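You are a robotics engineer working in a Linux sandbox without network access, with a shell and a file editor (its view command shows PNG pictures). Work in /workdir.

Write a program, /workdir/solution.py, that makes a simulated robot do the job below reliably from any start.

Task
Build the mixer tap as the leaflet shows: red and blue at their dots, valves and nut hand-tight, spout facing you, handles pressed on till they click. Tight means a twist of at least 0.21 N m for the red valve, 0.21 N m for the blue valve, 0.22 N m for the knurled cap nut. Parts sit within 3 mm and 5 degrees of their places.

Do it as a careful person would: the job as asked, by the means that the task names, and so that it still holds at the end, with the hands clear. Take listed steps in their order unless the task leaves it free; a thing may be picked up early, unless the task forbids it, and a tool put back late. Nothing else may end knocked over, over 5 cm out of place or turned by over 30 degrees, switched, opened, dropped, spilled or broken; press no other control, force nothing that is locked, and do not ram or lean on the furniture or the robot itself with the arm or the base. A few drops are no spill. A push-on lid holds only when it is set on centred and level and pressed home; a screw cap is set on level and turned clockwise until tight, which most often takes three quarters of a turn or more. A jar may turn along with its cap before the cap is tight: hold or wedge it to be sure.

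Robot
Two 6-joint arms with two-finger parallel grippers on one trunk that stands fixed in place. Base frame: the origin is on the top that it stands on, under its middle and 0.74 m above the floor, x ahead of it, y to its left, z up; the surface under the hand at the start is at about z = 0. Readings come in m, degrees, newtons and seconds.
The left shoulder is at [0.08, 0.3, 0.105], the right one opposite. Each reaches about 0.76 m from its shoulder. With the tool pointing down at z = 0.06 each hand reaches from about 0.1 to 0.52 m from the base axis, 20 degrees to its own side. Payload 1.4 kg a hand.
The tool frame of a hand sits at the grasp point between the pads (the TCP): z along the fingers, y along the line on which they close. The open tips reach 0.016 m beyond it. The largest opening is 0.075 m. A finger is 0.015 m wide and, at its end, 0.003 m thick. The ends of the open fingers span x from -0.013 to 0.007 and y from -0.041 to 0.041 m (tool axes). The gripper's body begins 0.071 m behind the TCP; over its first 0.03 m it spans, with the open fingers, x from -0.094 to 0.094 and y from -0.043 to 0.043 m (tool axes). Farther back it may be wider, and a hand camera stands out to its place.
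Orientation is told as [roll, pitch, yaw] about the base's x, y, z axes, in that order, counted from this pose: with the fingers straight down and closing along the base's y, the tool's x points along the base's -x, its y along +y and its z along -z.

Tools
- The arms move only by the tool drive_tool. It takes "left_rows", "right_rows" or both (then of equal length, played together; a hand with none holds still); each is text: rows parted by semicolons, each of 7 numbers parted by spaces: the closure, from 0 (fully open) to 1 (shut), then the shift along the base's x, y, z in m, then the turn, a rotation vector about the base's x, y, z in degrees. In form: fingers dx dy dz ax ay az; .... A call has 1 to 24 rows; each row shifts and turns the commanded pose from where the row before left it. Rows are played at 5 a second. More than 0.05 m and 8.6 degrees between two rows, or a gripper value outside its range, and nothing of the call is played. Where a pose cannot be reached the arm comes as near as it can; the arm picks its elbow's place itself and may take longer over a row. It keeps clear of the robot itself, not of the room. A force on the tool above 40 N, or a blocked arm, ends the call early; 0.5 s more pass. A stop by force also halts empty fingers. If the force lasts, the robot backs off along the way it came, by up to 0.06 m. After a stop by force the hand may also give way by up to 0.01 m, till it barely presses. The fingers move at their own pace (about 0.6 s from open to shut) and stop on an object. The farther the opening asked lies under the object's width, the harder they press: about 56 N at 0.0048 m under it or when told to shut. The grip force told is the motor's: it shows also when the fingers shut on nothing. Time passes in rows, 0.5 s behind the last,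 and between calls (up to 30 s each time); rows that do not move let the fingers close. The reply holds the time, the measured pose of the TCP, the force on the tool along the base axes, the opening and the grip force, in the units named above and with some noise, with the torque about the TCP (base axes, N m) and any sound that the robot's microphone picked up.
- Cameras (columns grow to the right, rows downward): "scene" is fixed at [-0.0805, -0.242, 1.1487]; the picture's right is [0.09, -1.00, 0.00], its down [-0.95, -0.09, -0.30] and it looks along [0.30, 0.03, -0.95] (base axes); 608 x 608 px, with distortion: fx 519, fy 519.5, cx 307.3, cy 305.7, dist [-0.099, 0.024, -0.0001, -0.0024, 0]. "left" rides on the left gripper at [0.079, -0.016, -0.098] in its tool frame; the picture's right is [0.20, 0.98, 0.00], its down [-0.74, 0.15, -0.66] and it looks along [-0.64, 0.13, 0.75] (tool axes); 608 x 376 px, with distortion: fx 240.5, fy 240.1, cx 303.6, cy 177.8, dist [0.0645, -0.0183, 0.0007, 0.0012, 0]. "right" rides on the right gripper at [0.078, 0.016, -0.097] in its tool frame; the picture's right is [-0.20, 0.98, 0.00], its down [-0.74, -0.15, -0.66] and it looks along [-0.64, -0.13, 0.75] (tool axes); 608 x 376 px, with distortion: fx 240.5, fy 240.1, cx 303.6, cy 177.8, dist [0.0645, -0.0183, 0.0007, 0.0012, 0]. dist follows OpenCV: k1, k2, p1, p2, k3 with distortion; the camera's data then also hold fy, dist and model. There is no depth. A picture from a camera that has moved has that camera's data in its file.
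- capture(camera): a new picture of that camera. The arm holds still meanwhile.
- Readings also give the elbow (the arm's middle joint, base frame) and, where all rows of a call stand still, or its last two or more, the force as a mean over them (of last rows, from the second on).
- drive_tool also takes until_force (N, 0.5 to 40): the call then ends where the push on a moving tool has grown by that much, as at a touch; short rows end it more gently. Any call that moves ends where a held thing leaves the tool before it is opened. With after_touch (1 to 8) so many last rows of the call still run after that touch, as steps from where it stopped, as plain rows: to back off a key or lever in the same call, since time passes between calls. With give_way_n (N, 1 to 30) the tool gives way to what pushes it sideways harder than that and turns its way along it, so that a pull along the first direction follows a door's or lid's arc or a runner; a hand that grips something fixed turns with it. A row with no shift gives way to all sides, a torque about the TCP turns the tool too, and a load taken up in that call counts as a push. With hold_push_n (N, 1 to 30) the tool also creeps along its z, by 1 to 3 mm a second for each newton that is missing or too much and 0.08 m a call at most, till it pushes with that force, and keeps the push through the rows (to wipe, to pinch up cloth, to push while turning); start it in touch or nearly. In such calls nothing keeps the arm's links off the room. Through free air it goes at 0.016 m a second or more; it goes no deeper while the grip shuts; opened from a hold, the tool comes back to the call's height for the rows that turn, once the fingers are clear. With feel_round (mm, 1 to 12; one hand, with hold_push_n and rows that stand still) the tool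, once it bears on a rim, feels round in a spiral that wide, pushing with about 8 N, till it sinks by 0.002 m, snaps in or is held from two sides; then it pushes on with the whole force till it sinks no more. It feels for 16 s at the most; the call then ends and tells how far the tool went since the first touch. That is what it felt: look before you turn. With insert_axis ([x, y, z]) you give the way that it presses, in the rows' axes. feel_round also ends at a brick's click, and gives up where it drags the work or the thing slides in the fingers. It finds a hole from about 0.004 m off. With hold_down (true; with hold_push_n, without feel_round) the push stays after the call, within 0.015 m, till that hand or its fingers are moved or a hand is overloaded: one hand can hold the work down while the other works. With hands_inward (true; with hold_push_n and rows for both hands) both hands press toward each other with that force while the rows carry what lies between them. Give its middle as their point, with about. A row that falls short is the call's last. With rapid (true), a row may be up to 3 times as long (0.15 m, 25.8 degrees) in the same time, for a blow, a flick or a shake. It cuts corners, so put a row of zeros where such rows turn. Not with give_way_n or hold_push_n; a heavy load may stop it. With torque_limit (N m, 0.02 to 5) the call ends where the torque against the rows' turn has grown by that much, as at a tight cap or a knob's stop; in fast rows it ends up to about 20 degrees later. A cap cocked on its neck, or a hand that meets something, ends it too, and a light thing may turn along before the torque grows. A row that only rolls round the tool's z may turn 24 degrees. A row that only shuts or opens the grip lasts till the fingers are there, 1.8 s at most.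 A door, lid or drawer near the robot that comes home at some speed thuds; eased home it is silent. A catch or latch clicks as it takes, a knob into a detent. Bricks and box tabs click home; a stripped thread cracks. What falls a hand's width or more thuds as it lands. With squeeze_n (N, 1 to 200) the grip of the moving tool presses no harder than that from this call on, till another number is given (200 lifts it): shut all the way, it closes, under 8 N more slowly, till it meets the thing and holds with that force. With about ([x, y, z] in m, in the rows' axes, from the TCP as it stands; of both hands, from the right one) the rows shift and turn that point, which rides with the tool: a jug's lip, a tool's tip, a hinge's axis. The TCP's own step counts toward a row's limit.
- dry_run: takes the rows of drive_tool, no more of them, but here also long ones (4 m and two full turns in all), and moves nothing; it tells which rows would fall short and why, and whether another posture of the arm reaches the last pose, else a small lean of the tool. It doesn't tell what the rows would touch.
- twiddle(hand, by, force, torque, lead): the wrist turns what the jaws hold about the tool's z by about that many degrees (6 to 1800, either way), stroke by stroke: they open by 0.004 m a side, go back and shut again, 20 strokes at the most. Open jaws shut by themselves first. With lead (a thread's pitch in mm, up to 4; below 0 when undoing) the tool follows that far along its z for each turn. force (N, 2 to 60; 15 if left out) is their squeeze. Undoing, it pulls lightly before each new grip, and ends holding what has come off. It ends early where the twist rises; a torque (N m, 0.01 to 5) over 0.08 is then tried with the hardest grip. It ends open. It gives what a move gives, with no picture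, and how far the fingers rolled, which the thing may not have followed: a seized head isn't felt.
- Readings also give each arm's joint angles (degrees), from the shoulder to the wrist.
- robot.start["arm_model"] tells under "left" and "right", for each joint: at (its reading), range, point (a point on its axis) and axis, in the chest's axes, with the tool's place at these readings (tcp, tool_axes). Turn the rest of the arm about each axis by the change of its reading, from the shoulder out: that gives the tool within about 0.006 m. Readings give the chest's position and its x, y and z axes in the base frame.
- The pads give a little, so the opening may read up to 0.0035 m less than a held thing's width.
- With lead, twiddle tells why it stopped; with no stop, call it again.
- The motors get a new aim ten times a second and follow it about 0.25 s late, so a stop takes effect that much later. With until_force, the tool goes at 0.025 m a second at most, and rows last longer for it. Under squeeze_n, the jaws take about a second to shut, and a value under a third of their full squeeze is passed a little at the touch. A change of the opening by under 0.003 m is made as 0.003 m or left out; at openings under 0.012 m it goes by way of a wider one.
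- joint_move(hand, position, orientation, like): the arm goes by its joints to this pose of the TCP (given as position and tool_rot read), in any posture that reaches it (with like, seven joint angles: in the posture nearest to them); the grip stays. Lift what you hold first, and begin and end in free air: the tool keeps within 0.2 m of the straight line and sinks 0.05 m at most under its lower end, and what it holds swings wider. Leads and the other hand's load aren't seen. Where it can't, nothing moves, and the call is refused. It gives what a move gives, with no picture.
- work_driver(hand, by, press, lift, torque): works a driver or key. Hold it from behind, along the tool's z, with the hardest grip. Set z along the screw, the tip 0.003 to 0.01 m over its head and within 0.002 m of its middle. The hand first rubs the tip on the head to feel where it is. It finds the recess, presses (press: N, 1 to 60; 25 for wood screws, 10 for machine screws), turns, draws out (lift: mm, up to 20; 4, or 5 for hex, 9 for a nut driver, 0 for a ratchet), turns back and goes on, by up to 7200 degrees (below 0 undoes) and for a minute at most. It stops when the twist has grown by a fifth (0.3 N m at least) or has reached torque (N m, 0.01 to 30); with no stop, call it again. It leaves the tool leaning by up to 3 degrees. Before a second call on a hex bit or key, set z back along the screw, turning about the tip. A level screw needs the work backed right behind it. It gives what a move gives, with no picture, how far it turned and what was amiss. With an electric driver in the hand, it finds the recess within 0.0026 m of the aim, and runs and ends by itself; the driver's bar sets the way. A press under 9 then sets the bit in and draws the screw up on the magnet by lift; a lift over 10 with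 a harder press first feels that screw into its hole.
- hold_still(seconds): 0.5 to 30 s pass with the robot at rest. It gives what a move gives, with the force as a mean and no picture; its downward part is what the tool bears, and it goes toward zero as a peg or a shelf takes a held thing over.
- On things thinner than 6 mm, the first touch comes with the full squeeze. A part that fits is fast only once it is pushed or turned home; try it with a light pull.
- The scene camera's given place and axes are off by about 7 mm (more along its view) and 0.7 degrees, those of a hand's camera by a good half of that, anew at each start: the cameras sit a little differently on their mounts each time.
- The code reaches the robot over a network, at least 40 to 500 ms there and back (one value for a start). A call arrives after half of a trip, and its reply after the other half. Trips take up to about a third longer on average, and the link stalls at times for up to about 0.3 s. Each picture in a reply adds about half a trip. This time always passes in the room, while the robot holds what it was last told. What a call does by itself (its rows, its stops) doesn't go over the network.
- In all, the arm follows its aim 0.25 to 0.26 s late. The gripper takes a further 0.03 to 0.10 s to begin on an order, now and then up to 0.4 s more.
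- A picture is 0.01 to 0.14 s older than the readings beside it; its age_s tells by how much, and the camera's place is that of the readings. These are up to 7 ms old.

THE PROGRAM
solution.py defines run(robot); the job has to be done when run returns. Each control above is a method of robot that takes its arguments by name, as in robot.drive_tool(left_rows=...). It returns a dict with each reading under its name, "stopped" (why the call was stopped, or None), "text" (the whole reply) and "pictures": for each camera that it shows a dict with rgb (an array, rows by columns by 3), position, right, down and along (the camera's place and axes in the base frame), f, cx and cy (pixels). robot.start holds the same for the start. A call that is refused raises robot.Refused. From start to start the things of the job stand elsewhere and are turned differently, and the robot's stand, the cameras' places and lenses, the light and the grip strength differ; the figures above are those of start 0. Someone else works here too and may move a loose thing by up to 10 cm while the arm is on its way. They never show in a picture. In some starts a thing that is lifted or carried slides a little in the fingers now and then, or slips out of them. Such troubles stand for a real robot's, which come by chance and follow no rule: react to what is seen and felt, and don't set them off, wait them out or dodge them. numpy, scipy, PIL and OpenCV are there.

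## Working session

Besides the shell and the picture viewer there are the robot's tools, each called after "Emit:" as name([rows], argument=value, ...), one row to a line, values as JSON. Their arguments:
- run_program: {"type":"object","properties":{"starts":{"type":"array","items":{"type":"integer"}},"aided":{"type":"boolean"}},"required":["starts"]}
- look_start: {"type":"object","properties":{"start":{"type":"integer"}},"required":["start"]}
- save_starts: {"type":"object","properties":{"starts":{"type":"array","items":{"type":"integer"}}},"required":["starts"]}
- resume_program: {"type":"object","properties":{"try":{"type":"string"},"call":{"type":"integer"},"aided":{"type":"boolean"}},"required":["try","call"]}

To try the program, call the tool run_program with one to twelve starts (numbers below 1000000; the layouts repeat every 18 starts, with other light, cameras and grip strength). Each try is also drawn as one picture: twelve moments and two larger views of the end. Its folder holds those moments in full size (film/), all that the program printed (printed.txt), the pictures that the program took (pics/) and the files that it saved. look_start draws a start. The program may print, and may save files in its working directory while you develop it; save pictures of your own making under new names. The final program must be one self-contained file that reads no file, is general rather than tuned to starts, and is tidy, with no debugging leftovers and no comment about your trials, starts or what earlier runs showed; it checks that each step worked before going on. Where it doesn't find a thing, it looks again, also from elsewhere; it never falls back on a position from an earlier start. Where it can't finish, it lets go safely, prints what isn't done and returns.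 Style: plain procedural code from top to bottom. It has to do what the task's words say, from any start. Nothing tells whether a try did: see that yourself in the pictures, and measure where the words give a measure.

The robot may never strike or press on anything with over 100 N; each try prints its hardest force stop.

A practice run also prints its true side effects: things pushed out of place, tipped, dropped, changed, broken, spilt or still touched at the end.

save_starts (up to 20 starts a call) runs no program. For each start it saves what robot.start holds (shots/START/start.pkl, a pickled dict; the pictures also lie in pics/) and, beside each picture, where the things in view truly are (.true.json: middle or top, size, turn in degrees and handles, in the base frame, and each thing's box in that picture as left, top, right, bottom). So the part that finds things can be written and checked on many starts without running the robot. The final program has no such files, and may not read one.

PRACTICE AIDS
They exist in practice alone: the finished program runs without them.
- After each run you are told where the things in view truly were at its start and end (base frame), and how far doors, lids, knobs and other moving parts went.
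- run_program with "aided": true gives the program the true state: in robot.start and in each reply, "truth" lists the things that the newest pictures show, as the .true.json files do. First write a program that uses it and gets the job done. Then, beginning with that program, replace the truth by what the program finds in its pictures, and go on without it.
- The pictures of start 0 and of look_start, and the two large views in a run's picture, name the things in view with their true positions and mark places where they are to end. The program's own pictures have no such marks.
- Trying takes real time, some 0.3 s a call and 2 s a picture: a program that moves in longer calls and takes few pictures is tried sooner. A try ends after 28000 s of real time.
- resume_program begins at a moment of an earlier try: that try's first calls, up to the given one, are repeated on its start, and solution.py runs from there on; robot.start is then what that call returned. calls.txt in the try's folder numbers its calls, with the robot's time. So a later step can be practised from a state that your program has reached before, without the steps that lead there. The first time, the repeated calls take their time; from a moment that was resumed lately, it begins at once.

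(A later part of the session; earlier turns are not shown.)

```bash
cd /workdir && cat src/a_base.py src/b_move.py
```

```text
"""Builds the mixer tap of the leaflet with the right arm.

Lengths are in mm and angles in degrees. The world frame lies on the table under the
tap's post, with y toward the red dot. A part's frame has its origin at the middle of
its foot and z along its axis. Poses are 4 x 4 matrices.
"""
import itertools

import cv2
import numpy as np
from scipy.spatial.transform import Rotation


class Record:
    """A bundle of named values."""

    def __init__(self, **values):
        self.__dict__.update(values)


class Failed(Exception):
    """A step did not work out."""


S = Record()
UP = np.array([0.0, 0.0, 1.0])


# ---------------------------------------------------------------- geometry

def unit(v):
    return v / np.maximum(np.linalg.norm(v, axis=-1, keepdims=True), 1e-9)


def length(v):
    return np.linalg.norm(v, axis=-1)


def shift(p):
    p = np.asarray(p, float)
    pose = np.zeros(p.shape[:-1] + (4, 4)) + np.eye(4)
    pose[..., :3, 3] = p
    return pose


def spin(axis, angle):
    """Turns about the x (0), y (1) or z (2) axis."""
    angle = np.radians(angle)
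    i, j = (axis + 1) % 3, (axis + 2) % 3
    pose = np.zeros(np.shape(angle) + (4, 4)) + np.eye(4)
    pose[..., i, i] = pose[..., j, j] = np.cos(angle)
    pose[..., j, i] = np.sin(angle)
    pose[..., i, j] = -np.sin(angle)
    return pose


def motion(x):
    """The pose of a rotation vector followed by a shift."""
    x = np.asarray(x, float)
    pose = shift(x[..., 3:])
    pose[..., :3, :3] = Rotation.from_rotvec(x[..., :3], degrees=True).as_matrix()
    return pose


def numbers(pose):
    """The inverse of motion."""
    turn = Rotation.from_matrix(pose[..., :3, :3]).as_rotvec(degrees=True)
    return np.concatenate([turn, pose[..., :3, 3]], axis=-1)


def inverse(pose):
    return np.linalg.inv(pose)


def carry(pose, points):
    return np.asarray(points, float) @ np.swapaxes(pose[..., :3, :3], -1, -2) + (
        pose[..., None, :3, 3] if np.ndim(points) > 1 else pose[..., :3, 3])


def origin(pose):
    return pose[..., :3, 3]


def tilt(pose):
    return np.degrees(np.arccos(np.clip(pose[..., 2, 2], -1, 1)))


def azimuth(v):
    return np.degrees(np.arctan2(v[..., 1], v[..., 0]))


def yaw_of(pose):
    return azimuth(np.array([pose[0, 0] + pose[1, 1], pose[1, 0] - pose[0, 1]]))


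def wrap(angle):
    return (angle + 180) % 360 - 180


def grid(*axes):
    return np.array(list(itertools.product(*axes)), float)


# ---------------------------------------------------------------- the arm's model

DOWN = np.diag([-1.0, 1.0, -1.0, 1.0])
ARM_FOOT = shift([60, -300, 0])
LINKS = np.array([[0, 0, 0], [20, 0, 105], [0, 0, 264], [245, 0, 60], [0, 0, -74], [0, 0, 0]])
AXES = (2, 1, 1, 1, 0, 2)
SENSES = np.array([1, 1, 1, 1, -1, -1])
ZEROS = np.array([0, 0, 90, 90, 90, 0])
WRIST_TO_TOOL = shift([-44, 0, -166.25]) @ DOWN
LIMITS = np.array([[-148, -88, 2, -88, 2, -118], [173, 118, 175, 88, 178, 118]])
CAMERA_MOUNT = motion([-29.49, -36.28, 96.84, 78.7, 16.0, -98.6])

# How far the true arm may differ from its readings: joint offsets, sag per N m,
# the pose of its foot in the world, and the camera on its mount.
ERROR_SPREAD = np.array([0.01, 3, 3, 3, 3, 3, 0, 0.3, 0.4, 0.8, 0.8, 0,
                         0.3, 0.3, 20, 200, 200, 3, 0.3, 0.3, 0.3, 2.5, 2.5, 3.5]) + 1e-4


def joint_frames(q):
    frames, pose = [], np.eye(4)
    for j in range(6):
        pose = pose @ shift(LINKS[j]) @ spin(AXES[j], SENSES[j] * (q[..., j] - ZEROS[j]))
        frames.append(pose)
    return frames


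def forward(q):
    return joint_frames(q)[5] @ WRIST_TO_TOOL


def backward(pose):
    """The joint angles for a pose of the tool over the arm's foot; NaN beyond reach."""
    wrist = pose @ inverse(WRIST_TO_TOOL)
    q1 = azimuth(origin(wrist))
    m = spin(2, -q1) @ wrist
    pitch = np.arctan2(m[..., 0, 2], m[..., 2, 2])
    out = m[..., 0, 3] + 74 * np.sin(pitch) - 20
    up = m[..., 2, 3] + 74 * np.cos(pitch) - 105
    span, upper, fore = np.hypot(out, up), 264, np.hypot(245, 60)
    with np.errstate(invalid="ignore"):
        q2 = np.arctan2(out, up) - np.arccos((span**2 + upper**2 - fore**2) / (2 * span * upper))
    forearm = np.arctan2(out - upper * np.sin(q2), up - upper * np.cos(q2)) - np.arctan2(245, 60)
    angles = [np.radians(q1), q2, forearm - q2, pitch - forearm,
              np.arcsin(np.clip(m[..., 1, 2], -1, 1)), -np.arctan2(m[..., 1, 0], m[..., 1, 1])]
    return np.degrees(np.stack(angles, axis=-1)) + ZEROS


def weight_torques(q):
    frames = joint_frames(q)
    masses = ((3, 12.0, origin(frames[2])), (4, 7.0, origin(frames[3])),
              (6, 11.0, carry(frames[5], [0, 0, -40])))
    torques = [sum(weight * np.sum(np.cross(at - origin(frames[j]), -UP) * frames[j][..., :3, AXES[j]], -1)
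                   for last, weight, at in masses if j < last) for j in range(6)]
    return np.stack(torques, axis=-1) * SENSES / 1000


def arm_foot(errors):
    return shift(S.foot_guess) @ motion(errors[12:18])


def true_tool(q, errors=None):
    """Where the tool is in the world when the joints read q."""
    errors = S.errors if errors is None else errors
    return arm_foot(errors) @ forward(q + errors[:6] + errors[6:12] * weight_torques(q))


def true_mount(errors):
    return CAMERA_MOUNT @ motion(errors[18:])


def joints_for(pose):
    """What the joints must read for the tool to be at this pose in the world."""
    q = backward(inverse(arm_foot(S.errors)) @ pose) - S.errors[:6]
    return q - S.errors[6:12] * weight_torques(q - S.errors[6:12] * weight_torques(q))


def joint_margin(q):
    return np.nan_to_num(np.minimum(q - LIMITS[0], LIMITS[1] - q).min(-1), nan=-99)


def attitude(heading, lean):
    """Fingers down, closing level, and leaning toward the heading."""
    return spin(2, heading) @ spin(1, -np.asarray(lean, float)) @ DOWN


def bearing(point):
    return azimuth(point - origin(arm_foot(S.errors)))


# ---------------------------------------------------------------- room to move

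FINGER_TIP = 15.0
FINGER_BACK = [[5.5, 0.1, 14.6], [6.3, 2.5, 14.7], [6.3, 7.5, -12.6], [6.3, 13.9, -28.2], [6.3, 22.6, -48.9],
               [6.3, 26, -56], [6.3, 27, -75]]
FINGER_PAD = [[5.5, 0.1, 14.6], [-4.5, 0, 14.5], [-17.4, 0.1, 0.4], [-32.1, 1.1, -15.7], [-46.8, 2.1, -32.2],
              [-80, 2, -70]]
FINGER_BALLS = np.array(
    [[x, out, z, r] for z, out, r, xs in (
        (13.5, 1.5, 2, (-4, 0, 4)), (8, 2, 2.5, (-9, -2, 4)), (1, 2.5, 3, (-14, -5, 4)),
        (-9, 3.5, 4.5, (-21, -9, 3)), (-23, 6, 7, (-31, -16, 0)), (-41, 10, 11, (-46, -25, -4)),
        (-60, 12, 14, (-74, -50, -27, -6))) for x in xs])
HAND_BALLS = np.array(
    [[x, y, -88, 20] for x in (-76, -44, -10) for y in (-28, 0, 28)]
    + [[-44, 0, -125, 34], [-44, 0, -166, 46], [20, 12, -110, 8], [50, 16, -110, 8], [84, 16, -107, 20]])
ARM_BALLS = np.array([[0, 0, 0, 55], [60, 0, 60, 50], [150, 0, 60, 45], [245, 0, 60, 50]])
WRIST_BALLS = np.array([[62, 0, -74, 40], [40, 0, -10, 42]])
HIGH_POSTURES = backward(shift([[280, 0, 270], [195, 0, 235], [400, 0, 250]]) @ attitude(0, [35, 24, 42]))


def block(centre, half, top, rounding=0.0, yaw=0.0):
    """An upright obstacle with a rounded rectangle for its footprint."""
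    return [centre[0], centre[1], np.cos(np.radians(yaw)), np.sin(np.radians(yaw)),
            half[0] - rounding, half[1] - rounding, rounding, top]


def pillar(centre, radius, top):
    return block(centre, (radius, radius), top, radius)


def distances(points, blocks):
    """The distance from each point to each obstacle."""
    cx, cy, cos, sin, hx, hy, rounding, top = np.array(blocks, np.float32).T
    points = points.astype(np.float32)
    x, y = points[..., 0, None] - cx, points[..., 1, None] - cy
    a, b = abs(x * cos + y * sin) - hx, abs(y * cos - x * sin) - hy
    side = np.hypot(np.maximum(a, 0), np.maximum(b, 0)) + np.minimum(np.maximum(a, b), 0) - rounding
    above = points[..., 2, None] - top
    return np.hypot(np.maximum(side, 0), np.maximum(above, 0)) + np.minimum(np.maximum(side, above), 0)


def hand_balls(opening):
    fingers = [FINGER_BALLS * [1, side, 1, 1] + [0, side * opening / 2, 0, 0] for side in (1, -1)]
    return np.concatenate(fingers + [HAND_BALLS])


def clearances(poses, balls, blocks):
    """The room between each obstacle and the balls, carried by each pose."""
    poses = np.reshape(poses, (-1, 4, 4))
    pieces = [(distances(carry(poses[i:i + 50], balls[:, :3]), blocks) - balls[:, 3:]).min(1)
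              for i in range(0, len(poses), 50)]
    return np.concatenate(pieces + [np.zeros((0, len(blocks)))])


def arm_room(q, balls, blocks):
    """The room between each obstacle and the arm or the hand's balls, at each set of joint angles."""
    forearm, wrist = arm_foot(S.errors) @ np.array(joint_frames(q + S.errors[:6])[2:4])
    return np.min([clearances(true_tool(q), balls, blocks), clearances(forearm, ARM_BALLS, blocks),
                   clearances(wrist, WRIST_BALLS, blocks)], axis=0)


# ---------------------------------------------------------------- moving

def take_reading(reply):
    S.reading = reply
    pose = shift(np.array(reply["right_position"]) * 1000)
    pose[:3, :3] = Rotation.from_euler("xyz", reply["right_tool_rot"], degrees=True).as_matrix()
    told = np.delete(reply["right_joint angles"], 2)
    finer = backward(inverse(ARM_FOOT) @ pose @ DOWN)
    S.q = finer if np.all(abs(finer - told) < 1) else told
    S.opening = reply["right_opening"] * 1000


def tool():
    return true_tool(S.q)


def row_texts(path, closure):
    poses = forward(np.array(path))
    turns = numbers(poses[1:] @ inverse(poses[:-1]))[:, :3]
    steps = np.diff(origin(poses), axis=0) / 1000
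    return ["%.4f %.6f %.6f %.6f %.4f %.4f %.4f" % (closure, *step, *turn) for step, turn in zip(steps, turns)]


def drive(rows, **options):
    """Plays rows and tells whether they went to their end."""
    for i in range(0, len(rows), 24):
        try:
            take_reading(S.robot.drive_tool(right_rows=";".join(rows[i:i + 24]), **options))
        except S.robot.Refused as refusal:
            raise Failed("a move was refused: %s" % refusal)
        if S.reading["stopped"] or "out of reach" in S.reading["text"]:
            note("stopped", S.reading["stopped"], [l for l in S.reading["text"].split("\n") if "reach" in l])  #D
            return False
    return True


def play(path, **options):
    """Shifts the arm's aim along a path of joint angles."""
    return drive(row_texts(path, S.closure), **options)


def joint_line(a, b, step=28.0):
    ends = forward(np.array([a, b]))
    turn = length(numbers(ends[1] @ inverse(ends[0]))[:3])
    count = int(max(length(origin(ends[1]) - origin(ends[0])) / step, turn / 6.5, abs(b - a).max() / 6.5)) + 1
    while True:
        path = a + (b - a) * np.linspace(0, 1, count + 1)[:, None]
        poses = forward(path)
        turns = length(numbers(poses[1:] @ inverse(poses[:-1]))[:, :3])
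        if turns.max() < 8 and length(np.diff(origin(poses), axis=0)).max() < 1.5 * step:
            return path
        count += 1


def route(start, goal, balls, blocks, margin=18.0):
    """A path of joint angles that rises just as far as it must to keep clear of things."""
    best, best_room = None, -np.inf
    shares = sorted(itertools.product((0, 0.2, 0.45, 1), repeat=2), key=sum)
    for unroll, high, (a, b) in itertools.product((0, 1), HIGH_POSTURES, shares):
        corners = [start] + [q + share * (high - q) * [0, 1, 1, 1, 1, unroll]
                             for q, share in ((start, a), (goal, b)) if share] + [goal]
        fine = np.concatenate([joint_line(p, q, 12) for p, q in zip(corners, corners[1:])])
        room = arm_room(fine, balls, blocks)
        way = np.r_[0, np.cumsum(length(np.diff(origin(forward(fine)), axis=0)))][:, None]
        need = np.minimum(margin, np.minimum(room[0] + 0.2 * way, room[-1] + 0.2 * (way[-1] - way)) - 3)
        if (room - need).min() > best_room:
            best, best_room = corners, (room - need).min()
        if best_room >= 0:
            break
    if best_room < -margin / 2:
        raise Failed("no clear way for the arm")
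    return np.concatenate([joint_line(p, q) for p, q in zip(best, best[1:])])


def travel(goal):
    """Goes through free air to these joint angles."""
    for _ in range(2):
        path = route(S.q, goal, moving_balls(), obstacles() + [HEADROOM])
        went = play(np.r_[path, path[-1:]])
        check_hold()
        if went:
            return
    raise Failed("the arm was stopped on its way")


def try_travel(goal):
    try:
        travel(goal)
    except Failed:
        return False
    return True


def glide(pose, step=12.0, **options):
    """Goes straight to a pose from where the tool has got to."""
    start = tool()
    way = np.r_[numbers(pose @ inverse(start))[:3], origin(pose) - origin(start)]
    count = int(max(length(way[3:]) / step, length(way[:3]) / 6)) + 1
    moves = np.linspace(0, 1, count + 1)[:, None] * way
    path = joints_for(shift(origin(start)) @ motion(moves) @ shift(-origin(start)) @ start)
    if np.isnan(path).any():
        raise Failed("a pose is out of reach")
    return play(path, **options)


def lifted(pose, height):
    return shift(height * UP) @ pose


def raised(pose, height):
    """A pose of the tool so much higher, leaning outward where the arm can't reach it otherwise."""
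    pivot = shift(origin(pose)) @ spin(2, bearing(origin(pose)))
    poses = lifted(pivot @ spin(1, -np.arange(0, 31, 3)) @ inverse(pivot) @ pose, height)
    return poses[np.argmax(np.minimum(joint_margin(joints_for(poses)), 3))]


def withdraw(height):
    goal = raised(tool(), height)
    for _ in range(2):
        if goal[2, 3] - tool()[2, 3] > 8:
            glide(goal, 10)


def nudge(way, step=12.0, **options):
    """Shifts the arm's aim, whether the tool can follow or not."""
    count = int(length(np.array(way, float)) / step) + 1
    row = "%.4f %.6f %.6f %.6f 0 0 0" % (S.closure, *(arm_foot(S.errors)[:3, :3].T @ way / count / 1000))
    return drive([row] * count, **options)


def set_opening(opening, **options):
    S.closure = float(np.clip(1 - opening / 75, 0, 1))
    play([S.q, S.q], **options)


def look():
    picture = S.robot.capture(camera="right")["pictures"]["right"]
    view = make_view(picture, S.q, S.opening)
    view.call = S.robot.count  #D
    return view
```

```bash
cd /workdir && cat src/c_see.py src/d_shapes.py
```

```text
# ---------------------------------------------------------------- pictures

def make_view(picture, q, opening):
    rgb = np.ascontiguousarray(picture["rgb"], np.uint8)
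    lens = np.array([[picture["f"], 0, picture["cx"]], [0, picture["fy"], picture["cy"]], [0, 0, 1]])
    view = Record(rgb=rgb, lens=lens, dist=np.array(picture["dist"], float), q=q, opening=opening,
                  image=cv2.GaussianBlur((rgb / np.float32(255)) ** 0.75 * 255, (0, 0), 0.5), edges=None)
    pose_view(view)
    return view


def pose_view(view):
    view.tool = true_tool(view.q)
    view.eye = view.tool @ true_mount(S.errors)
    view.free = finger_mask(view)


def pixels(view, local):
    """Where points, given in the camera's frame, show in the picture; far outside if behind it."""
    depth = np.maximum(local[..., 2], 1.0)
    x, y = local[..., 0] / depth, local[..., 1] / depth
    r2 = np.minimum(x * x + y * y, 3.0)
    k1, k2, p1, p2 = view.dist[:4]
    gain = 1 + k1 * r2 + k2 * r2 * r2
    u = x * gain + 2 * p1 * x * y + p2 * (r2 + 2 * x * x)
    v = y * gain + p1 * (r2 + 2 * y * y) + 2 * p2 * x * y
    return np.stack([u, v], -1) * np.diag(view.lens)[:2] + view.lens[:2, 2]


def project(view, points):
    return pixels(view, carry(inverse(view.eye), points))


def rays(view, uv):
    flat = cv2.undistortPoints(np.asarray(uv, float).reshape(-1, 1, 2), view.lens, view.dist).reshape(-1, 2)
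    return unit(np.c_[flat, np.ones(len(flat))] @ view.eye[:3, :3].T)


def on_level(view, uv, height):
    ray = rays(view, uv)
    return origin(view.eye) + ray * ((height - view.eye[2, 3]) / np.minimum(ray[:, 2:], -1e-3))


def sample(image, uv, how=cv2.INTER_LINEAR):
    flat = np.asarray(uv, np.float32).reshape(-1, 2)
    padded = np.resize(flat, (len(flat) // 1024 + 1, 1024, 2))
    values = cv2.remap(image, padded, None, how).reshape((-1,) + image.shape[2:])
    return values[:len(flat)].reshape(uv.shape[:-1] + image.shape[2:])


def is_free(view, uv):
    return sample(view.free, uv, cv2.INTER_NEAREST) > 0


def finger_points(opening, side, points):
    return np.array(points, float) * [1, side, 1] + [0, side * opening / 2, 0]


def finger_mask(view):
    """Marks the part of the picture that the gripper leaves free."""
    free = np.zeros(view.rgb.shape[:2], np.uint8)
    free[3:262, 3:-3] = 1
    camera = inverse(view.eye) @ view.tool
    for side in (1, -1):
        back = finger_points(view.opening, side, FINGER_BACK)
        pad = finger_points(view.opening, side, FINGER_PAD)
        outline = pixels(view, carry(camera, np.r_[back[::-1], pad])).round().astype(np.int32)
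        cv2.fillPoly(free, [outline], 0)
        cv2.polylines(free, [outline], True, 0, 5)
    return free


# ---------------------------------------------------------------- outlines of things

def rim(radius, height, centre=(0, 0), start=0, end=360):
    count = int(np.clip(radius * (end - start) / 130, 4 + (end - start) / 40, 48))
    angle = np.radians(start + (np.arange(count) + 0.5) * (end - start) / count)
    cos, sin = np.cos(angle), np.sin(angle)
    return np.c_[centre[0] + radius * cos, centre[1] + radius * sin, height + 0 * cos, -sin, cos, 0 * cos]


def line(*corners, step=4.0):
    pieces = []
    for a, b in zip(np.array(corners[:-1], float), np.array(corners[1:], float)):
        count = max(int(length(b - a) / step), 1)
        share = (np.arange(count)[:, None] + 0.5) / count
        pieces.append(np.c_[a + share * (b - a), np.tile(unit(b - a), (count, 1))])
    return np.concatenate(pieces)


def bar(a, b, radius, bore=0.0):
    return [*a, *b, radius, bore]


def rod(radius, low, high, centre=(0, 0), bore=0.0):
    return bar((*centre, low), (*centre, high), radius, bore)


def shape(edges, rods=(), solids=(), soft=()):
    """Sharp edges, cylinders whose sides show, and cylinders that only hide what is behind them.

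    Soft edges show only where they stand against the background.
    """
    sides = [np.c_[piece, np.full(len(piece), way * r[6])] for r in rods for way in (1, -1)
             for piece in [line(r[:3], r[3:6], step=2.5)]]
    edges = [np.c_[edge, np.full(len(edge), flag)] for flag, group in enumerate((edges, soft)) for edge in group]
    return Record(edges=np.concatenate(edges), sides=np.concatenate(sides + [np.zeros((0, 7))]),
                  solids=np.array(list(rods) + list(solids), float).reshape(-1, 8))


def moved_lines(lines, pose):
    return np.c_[carry(pose, lines[:, :3]), lines[:, 3:6] @ pose[:3, :3].T, lines[:, 6:]]


def moved_solids(solids, pose):
    return np.c_[carry(pose, solids[:, :3]), carry(pose, solids[:, 3:6]), solids[:, 6:]]


def hidden(points, eye, solids, skin=0.3):
    """Which points lie behind one of the cylinders, as seen from the eye."""
    axis = unit(solids[:, 3:6] - solids[:, :3])
    height = length(solids[:, 3:6] - solids[:, :3])
    start = points[:, None] - solids[:, :3]
    way = (eye - points)[:, None]
    start_z, way_z = (start * axis).sum(2), (way * axis).sum(2) + 1e-9
    a = (way * way).sum(2) - way_z**2 + 1e-9
    b = (start * way).sum(2) - start_z * way_z
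    c = (start * start).sum(2) - start_z**2
    square = b * b - a * (c - (solids[:, 6] - skin) ** 2)
    root = np.sqrt(np.maximum(square, 0))
    low, high = (skin - start_z) / way_z, (height - skin - start_z) / way_z
    enter = np.maximum(np.maximum((-b - root) / a, np.minimum(low, high)), 0)
    leave = np.minimum(np.minimum((-b + root) / a, np.maximum(low, high)), 1)
    widest = np.maximum((a * enter + 2 * b) * enter, (a * leave + 2 * b) * leave) + c
    return ((square > 0) & (leave > enter) & (widest >= (solids[:, 7] + skin) ** 2 * (solids[:, 7] > 0))).any(1)


def outline(form, eye):
    """The points and directions of a shape's edges that face an eye given in the shape's frame."""
    middle, axis, radius = form.sides[:, :3], form.sides[:, 3:6], form.sides[:, 6:]
    toward = eye - middle
    toward -= axis * (toward * axis).sum(1, keepdims=True)
    near = np.minimum(abs(radius) / length(toward)[:, None], 0.99)
    side = abs(radius) * near * unit(toward) + radius * np.sqrt(1 - near**2) * np.cross(axis, unit(toward))
    points, ways = np.r_[form.edges[:, :3], middle + side], np.r_[form.edges[:, 3:6], axis]
    shown = ~hidden(points, eye, form.solids)
    soft = np.flatnonzero(form.edges[:, 6])
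    shown[soft] &= ~hidden(points[soft], 2 * points[soft] - eye, form.solids)
    return points[shown], ways[shown]


def seen_outline(view, form, pose, screens):
    """The same in the world, without what the fingers or the screening cylinders hide."""
    points, ways = outline(form, origin(inverse(pose) @ view.eye))
    points, ways = carry(pose, points), ways @ pose[:3, :3].T
    shown = is_free(view, project(view, points))
    if screens is not None and len(screens):
        shown[shown] = ~hidden(points[shown], origin(view.eye), screens)
    return points[shown], ways[shown]


def normals(view, points, ways):
    uv = project(view, points)
    along = unit(project(view, points + 0.1 * ways) - uv)
    return uv, along[..., ::-1] * [1, -1]


def edge_map(view):
    """Strength and doubled direction of the picture's edges, sharp and blurred."""
    if view.edges is None:
        gx, gy = (cv2.Sobel(view.image, cv2.CV_32F, *d, scale=1 / 8) for d in ((1, 0), (0, 1)))
        xx, yy, xy = (gx * gx).sum(2), (gy * gy).sum(2), (gx * gy).sum(2)
        field = np.dstack([xx - yy, 2 * xy]) / (xx + yy + 90)[..., None] * view.free[..., None]
        view.edges = field.astype(np.float32)
    return view.edges


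def edge_scores(view, points, ways):
    """How well outlines (the last axis but one runs along each) lie on edges, from -1 to 1."""
    uv, n = normals(view, points, ways)
    field = sample(edge_map(view), uv)
    return (field[..., 0] * (n[..., 0] ** 2 - n[..., 1] ** 2) + field[..., 1] * 2 * n[..., 0] * n[..., 1]).mean(-1)


def best_pose(view, form, poses, screens=None):
    """The best of some poses that lie near one another, and its score."""
    middle = poses[len(poses) // 2]
    points, ways = seen_outline(view, form, middle, screens)
    if len(points) < 8:
        return middle, 0.0
    stride = len(points) // 150 + 1
    moves = poses @ inverse(middle)
    scores = edge_scores(view, carry(moves, points[::stride]), ways[::stride] @ np.swapaxes(moves[:, :3, :3], 1, 2))
    return poses[scores.argmax()], scores.max()


def nearest_edges(view, uv, normal, reach):
    """The distance along each normal to the picture's edge, and that edge's weight."""
    steps = np.arange(-reach - 0.5, reach + 0.51, 0.25)
    profile = sample(view.image, uv[:, None] + steps[:, None] * normal[:, None], cv2.INTER_CUBIC)
    slope, steps = length(profile[:, 4:] - profile[:, :-4]), steps[2:-2]
    best = (slope * np.exp(-0.5 * (steps / reach) ** 2)).argmax(1)
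    strength = slope[np.arange(len(best)), best]
    found = (best > 0) & (best < len(steps) - 1) & (strength > 7)
    return steps[best], found * np.minimum(strength / 22, 1)


def fit(views, form, pose, spread, pivot=None, screens=None, prior=None, reaches=(4, 3, 2.5, 2, 1.5, 1.5)):
    """Moves a pose until the shape's outline lies on the edges in the pictures.

    spread tells how far it may turn about and shift along the pivot's axes from the prior pose.
    """
    prior = pose if prior is None else prior
    pivot = shift(origin(prior)) if pivot is None else pivot
    x = numbers(inverse(pivot) @ pose @ inverse(prior) @ pivot)
    stiffness = np.diag(1 / np.array(spread, float) ** 2)
    for reach in reaches:
        information, pull, matched, count = np.zeros((6, 6)), -stiffness @ x, 0.0, 0
        nudges = pivot @ motion(x + 0.01 * np.eye(6)) @ inverse(pivot @ motion(x))
        for view in views:
            points, ways = seen_outline(view, form, pose, screens)
            if len(points) < 4:
                continue
            uv, normal = normals(view, points, ways)
            gap, weight = nearest_edges(view, uv, normal, reach)
            slopes = ((project(view, carry(nudges, points)) - uv) * normal).sum(2) / 0.01
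            matched += np.sum(weight * (abs(gap) < 0.8))
            count += len(points)
            weight = weight / (1 + (3 * gap / reach) ** 2) / 0.6
            information += (slopes * weight) @ slopes.T
            pull += slopes @ (weight * gap)
        x = x + np.linalg.solve(information + stiffness, pull)
        pose = pivot @ motion(x) @ inverse(pivot) @ prior
    return Record(pose=pose, x=x, information=information, match=matched / max(count, 1), count=count)


# ---------------------------------------------------------------- the things of the job

PLATE_TOP, SOCKET_TOP, BOSS_TOP, POST_TOP, STUD_TOP = 62.2, 81.4, 85.0, 117.0, 130.0
SOCKETS = {"red": (0.0, 76.0), "blue": (0.0, -76.0)}
DOTS = np.array([[-11, 38.1, PLATE_TOP], [-11, -38.1, PLATE_TOP]])
TAP = shape(
    [rim(r, z, at) for at in SOCKETS.values() for r, z in ((16, SOCKET_TOP), (9.3, BOSS_TOP))]
    + [rim(6.8, PLATE_TOP, dot) for dot in DOTS] + [rim(10.9, POST_TOP), rim(4.9, STUD_TOP)]
    + [line((x, -79, PLATE_TOP), (x, 92, PLATE_TOP)) for x in (-27, 27)]
    + [rim(27, PLATE_TOP, (0, -79), 180, 360), line((-13, 106, PLATE_TOP), (13, 106, PLATE_TOP)),
       rim(14, PLATE_TOP, (13, 92), 0, 90), rim(14, PLATE_TOP, (-13, 92), 90, 180)],
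    [rod(16, 65, SOCKET_TOP, at) for at in SOCKETS.values()] + [rod(10.9, 65, POST_TOP), rod(4.9, POST_TOP, STUD_TOP)],
    [rod(10.8, 62, BOSS_TOP, at) for at in SOCKETS.values()])
TAP_SOLIDS = np.r_[TAP.solids, [rod(27, 40, PLATE_TOP, (0, y)) for y in np.linspace(-79, 79, 7)],
                   [bar((x, -120, z), (x, 120, z), r) for x, z, r in ((0, 25, 30), (-36, 38, 9), (36, 38, 9))],
                   [bar((-45, y, z), (45, y, z), 10) for y in (-111, 111) for z in (10, 24, 37)]]
ROOM = [block((0, 0), (45, 120), 46), block((0, 0), (12, 140), 4), block((0, 0), (27, 106), PLATE_TOP, 14),
        pillar((0, 0), 11, POST_TOP), pillar((0, 0), 5, STUD_TOP),
        *[pillar(at, 16, BOSS_TOP) for at in SOCKETS.values()],
        block((0, -850), (2000, 500), 900),
        block((0, 864), (2000, 500), 55), block((0, 900), (2000, 500), 120)]
HEADROOM = block((0, 0), (2000, 2000), 45)  # kept on the way, for things that may have been moved


def flat_ring(outer, inner, low, high, shaded=True):
    """A ring with eased edges. Where it is shaded, the upper edge of its hole shows all round."""
    rims = [rim(inner, high), rim(outer, high), rim(outer, low), rim(inner + 0.5, low)]
    return shape(rims[:shaded], solids=[rod(outer, low, high, bore=inner)], soft=rims[shaded:])


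def kind(name, form, height, grips=(), paint=(), squeeze=200, colour=None, symmetry=0, falls=()):
    """A kind of thing.

    A grip is a level on its axis, its width there and how far the tips may reach past it.
    A fall is the tilt and the roll at which a part of chrome comes to lie when it topples.
    """
    top = form.edges[0, 2]
    return Record(name=name, form=form, height=height, grips=grips, squeeze=squeeze, falls=falls,
                  paint=[(shade, points[:, :3]) for shade, points in paint], colour=colour, symmetry=symmetry,
                  middle=np.array([0, 0, height / 2]), least=0.45 if height < 6 else 0.3, top=top,
                  supports=(0, 8 if name == "spout" else 10),
                  radii=np.unique(length(form.edges[abs(form.edges[:, 2] - top) < 0.5, :2]).round(1)))


SPOKES = [bar((a * x, a * y, 21), (b * x, b * y, 21), radius)
          for a, b, radius in ((10, 19, 2.3), (21.5, 24.5, 4.1)) for x, y in ((1, 0), (0, 1), (-1, 0), (0, -1))]
KNOB_ENDS = [moved_lines(rim(3.6, 24.5), shift(21 * UP) @ spin(2, yaw) @ spin(1, 90)) for yaw in (0, 90, 180, 270)]
TUBE_PATH = [(17, 19.4), (40, 27.7), (82, 60.5), (103, 63), (117, 53), (117, 30)]
TUBE = [bar((a[0], 0, a[1]), (b[0], 0, b[1]), 7.4) for a, b in zip(TUBE_PATH, TUBE_PATH[1:])]
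VALVE = shape([rim(8.55, 0.4), rim(14.9, 16.2), rim(14.9, 33.1), rim(6.95, 38.3), rim(3.9, 61.2)],
              [rod(8.6, 0.4, 16.2), rod(15.1, 16.2, 33.1), rod(6.95, 33.1, 38.3), rod(3.9, 38.3, 61.2)])
SHROUD = shape([rim(7.7, 46.4), rim(22, 0), rim(22, 42.5)], [rod(22, 0, 42.5)], [rod(20.3, 40, 46.2)], [rim(20.3, 46.2)])
SPOUT = shape([rim(17.5, 48.7), rim(11.5, 48.7), rim(17.5, 0)], [rod(17.5, 0, 48.2)] + TUBE)
NUT = shape([rim(15.8, 18.9), rim(17.5, 0)], [rod(17.5, 0, 14.7)], [rod(15.8, 14, 18.9), rod(6, 18, 22)])
HANDLE = shape([rim(8.5, 29.1), rim(10.3, 26.6), rim(10.5, 0.2)] + KNOB_ENDS, [rod(10.55, 0.2, 16)] + SPOKES,
               [rod(9, 15, 25), rod(10.3, 24, 26.6), rod(8.5, 24, 29.1)])
KINDS = {k.name: k for k in [
    *[kind(colour + " valve", VALVE, 62, [(26, 30, 5), (8, 17, 5), (50, 7.5, 4)],
           [(colour, rim(10, 25)), ("brass", line((0, 0, 46), (0, 0, 60), step=2))], colour=colour) for colour in SOCKETS],
    kind("large ring", flat_ring(19, 11.5, 0.25, 3.75), 4, [(2, 37.5, 4), (2, 37.5, 0)], [("white", rim(15, 4))], 12),
    kind("small ring", flat_ring(11.05, 4.55, 0.25, 3.75), 4, [(2, 21.5, 4), (2, 21.5, 0)], [("white", rim(8, 4))], 12),
    kind("washer", flat_ring(16.8, 12.25, 0.45, 4.55, False), 5, [(2.5, 34, 3.5), (2.5, 34, 0)], [("black", rim(14, 5))], 5),
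    kind("spout", SPOUT, 48.7, [(34, 35.5, 12), (39, 35.5, 7)], [("plain", rim(14.5, 48.7))], symmetry=1,
         falls=[(90, 84), (90, -84)]),
    *[kind(colour + " handle", HANDLE, 28, [(21, 50, 6), (7, 21, 4)], [(colour, rim(5, 29))], colour=colour, symmetry=4,
           falls=[(65, 45), (180, 0)]) for colour in SOCKETS],
    kind("shroud", SHROUD, 46.4, [(30, 44, 9)], [("plain", rim(14, 46))], falls=[(90, 0), (180, 0)]),
    kind("nut", NUT, 22, [(10, 35, 5.5)], [("plain", np.r_[rim(4, 21.5), rim(11, 20.5)])],
         falls=[(90, 0), (172, 0)])]}

PEG_SEAT = 18.0
PEGS = [(x, y, r) for x, r in ((-100, 15), (-33, 13.5), (35, 9), (100, 15)) for y in (-32, 32)]
TRAY = kind("tray", shape([line((-135, -62.5, 10), (135, -62.5, 10), (135, 62.5, 10), (-135, 62.5, 10),
                                (-135, -62.5, 10), step=8)], solids=[rod(r, 10, 21.5, (x, y)) for x, y, r in PEGS]), 10)
REST = kind("rest", shape([line((-100, -35, 8), (100, -35, 8), (100, 35, 8), (-100, 35, 8), (-100, -35, 8), step=8)],
                          solids=[rod(12, 8, 43, (64, 0))]), 8)
SLABS = {"tray": (135, 62.5), "rest": (100, 35)}


def thing(sort, pose, fitted=None):
    """A thing at a pose; fitted names the step that has put it on the tap."""
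    return Record(kind=sort, pose=pose, fitted=fitted)


def leaflet_blocks(foot, half_width):
    """The leaflet, which leans back from its foot, as a flight of steps."""
    return [block(carry(foot, [300, 0, 0]), (312 - 0.57 * low, half_width), low + 30, 0, azimuth(foot[:3, 0]))
            for low in range(0, 280, 30)]


def blocks_of(item):
    """A thing as obstacles."""
    blocks = []
    for solid in moved_solids(item.kind.form.solids, item.pose):
        a, b, radius = solid[:3], solid[3:6], solid[6]
        level = length(unit(b - a)[:2])
        half = length((b - a)[:2]) / 2 + radius * np.sqrt(max(1 - level**2, 0))
        blocks.append(block((a + b) / 2, (half, radius), max(a[2], b[2]) + radius * level,
                            min(half, radius) * (level < 0.7), azimuth(b - a)))
    if item.kind.name in SLABS:
        blocks.append(block(origin(item.pose), SLABS[item.kind.name], item.kind.height, 0, azimuth(item.pose[:3, 0])))
    return blocks


def balls_of(sort):
    """Balls along the rims of a thing's cylinders."""
    balls = []
    for solid in sort.form.solids:
        a, b, radius = solid[:3], solid[3:6], solid[6]
        across = np.linalg.svd((b - a)[None])[2][1:]
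        size = min(radius, length(b - a) / 2, 5)
        circle = rim(radius - size, 0)[::2, :2] @ across if radius > 8 else np.zeros((1, 3))
        for middle in (a + size * unit(b - a), b - size * unit(b - a)):
            balls.append(np.c_[middle + circle, np.full(len(circle), size if radius > 8 else radius)])
    return np.concatenate(balls)


def laid(sort, slope, roll):
    """The pose of a part on the table over the origin, tilted by the slope and rolled about its axis."""
    balls = balls_of(sort)
    pose = spin(1, slope) @ spin(2, roll) @ shift(-(balls[:, :3].max(0) + balls[:, :3].min(0)) / 2)
    return lifted(pose, (balls[:, 3] - carry(pose, balls[:, :3])[:, 2]).max())


def known(name):
    return [item for item in S.things if item.kind.name == name and not item.fitted]


def moving_balls():
    balls = hand_balls(S.opening)
    if S.held:
        load = balls_of(S.held.kind)
        balls = np.r_[balls, np.c_[carry(S.hold, load[:, :3]), load[:, 3]]]
    return balls


def obstacles(without=None):
    base = origin(arm_foot(S.errors)) - origin(ARM_FOOT)
    blocks = [block((0, 0), (2000, 2000), S.unknown), pillar(base, 45, 900), pillar(origin(arm_foot(S.errors)), 55, 90)]
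    others = [item for item in S.things if item not in (without, S.held)]
    return blocks + ROOM + S.leaflet + S.clutter + [b for item in others for b in blocks_of(item)]


def screens(without=None):
    """The cylinders that may hide something from the camera."""
    return np.concatenate([TAP_SOLIDS] + [moved_solids(item.kind.form.solids, item.pose)
                                          for item in S.things if item is not without])
```

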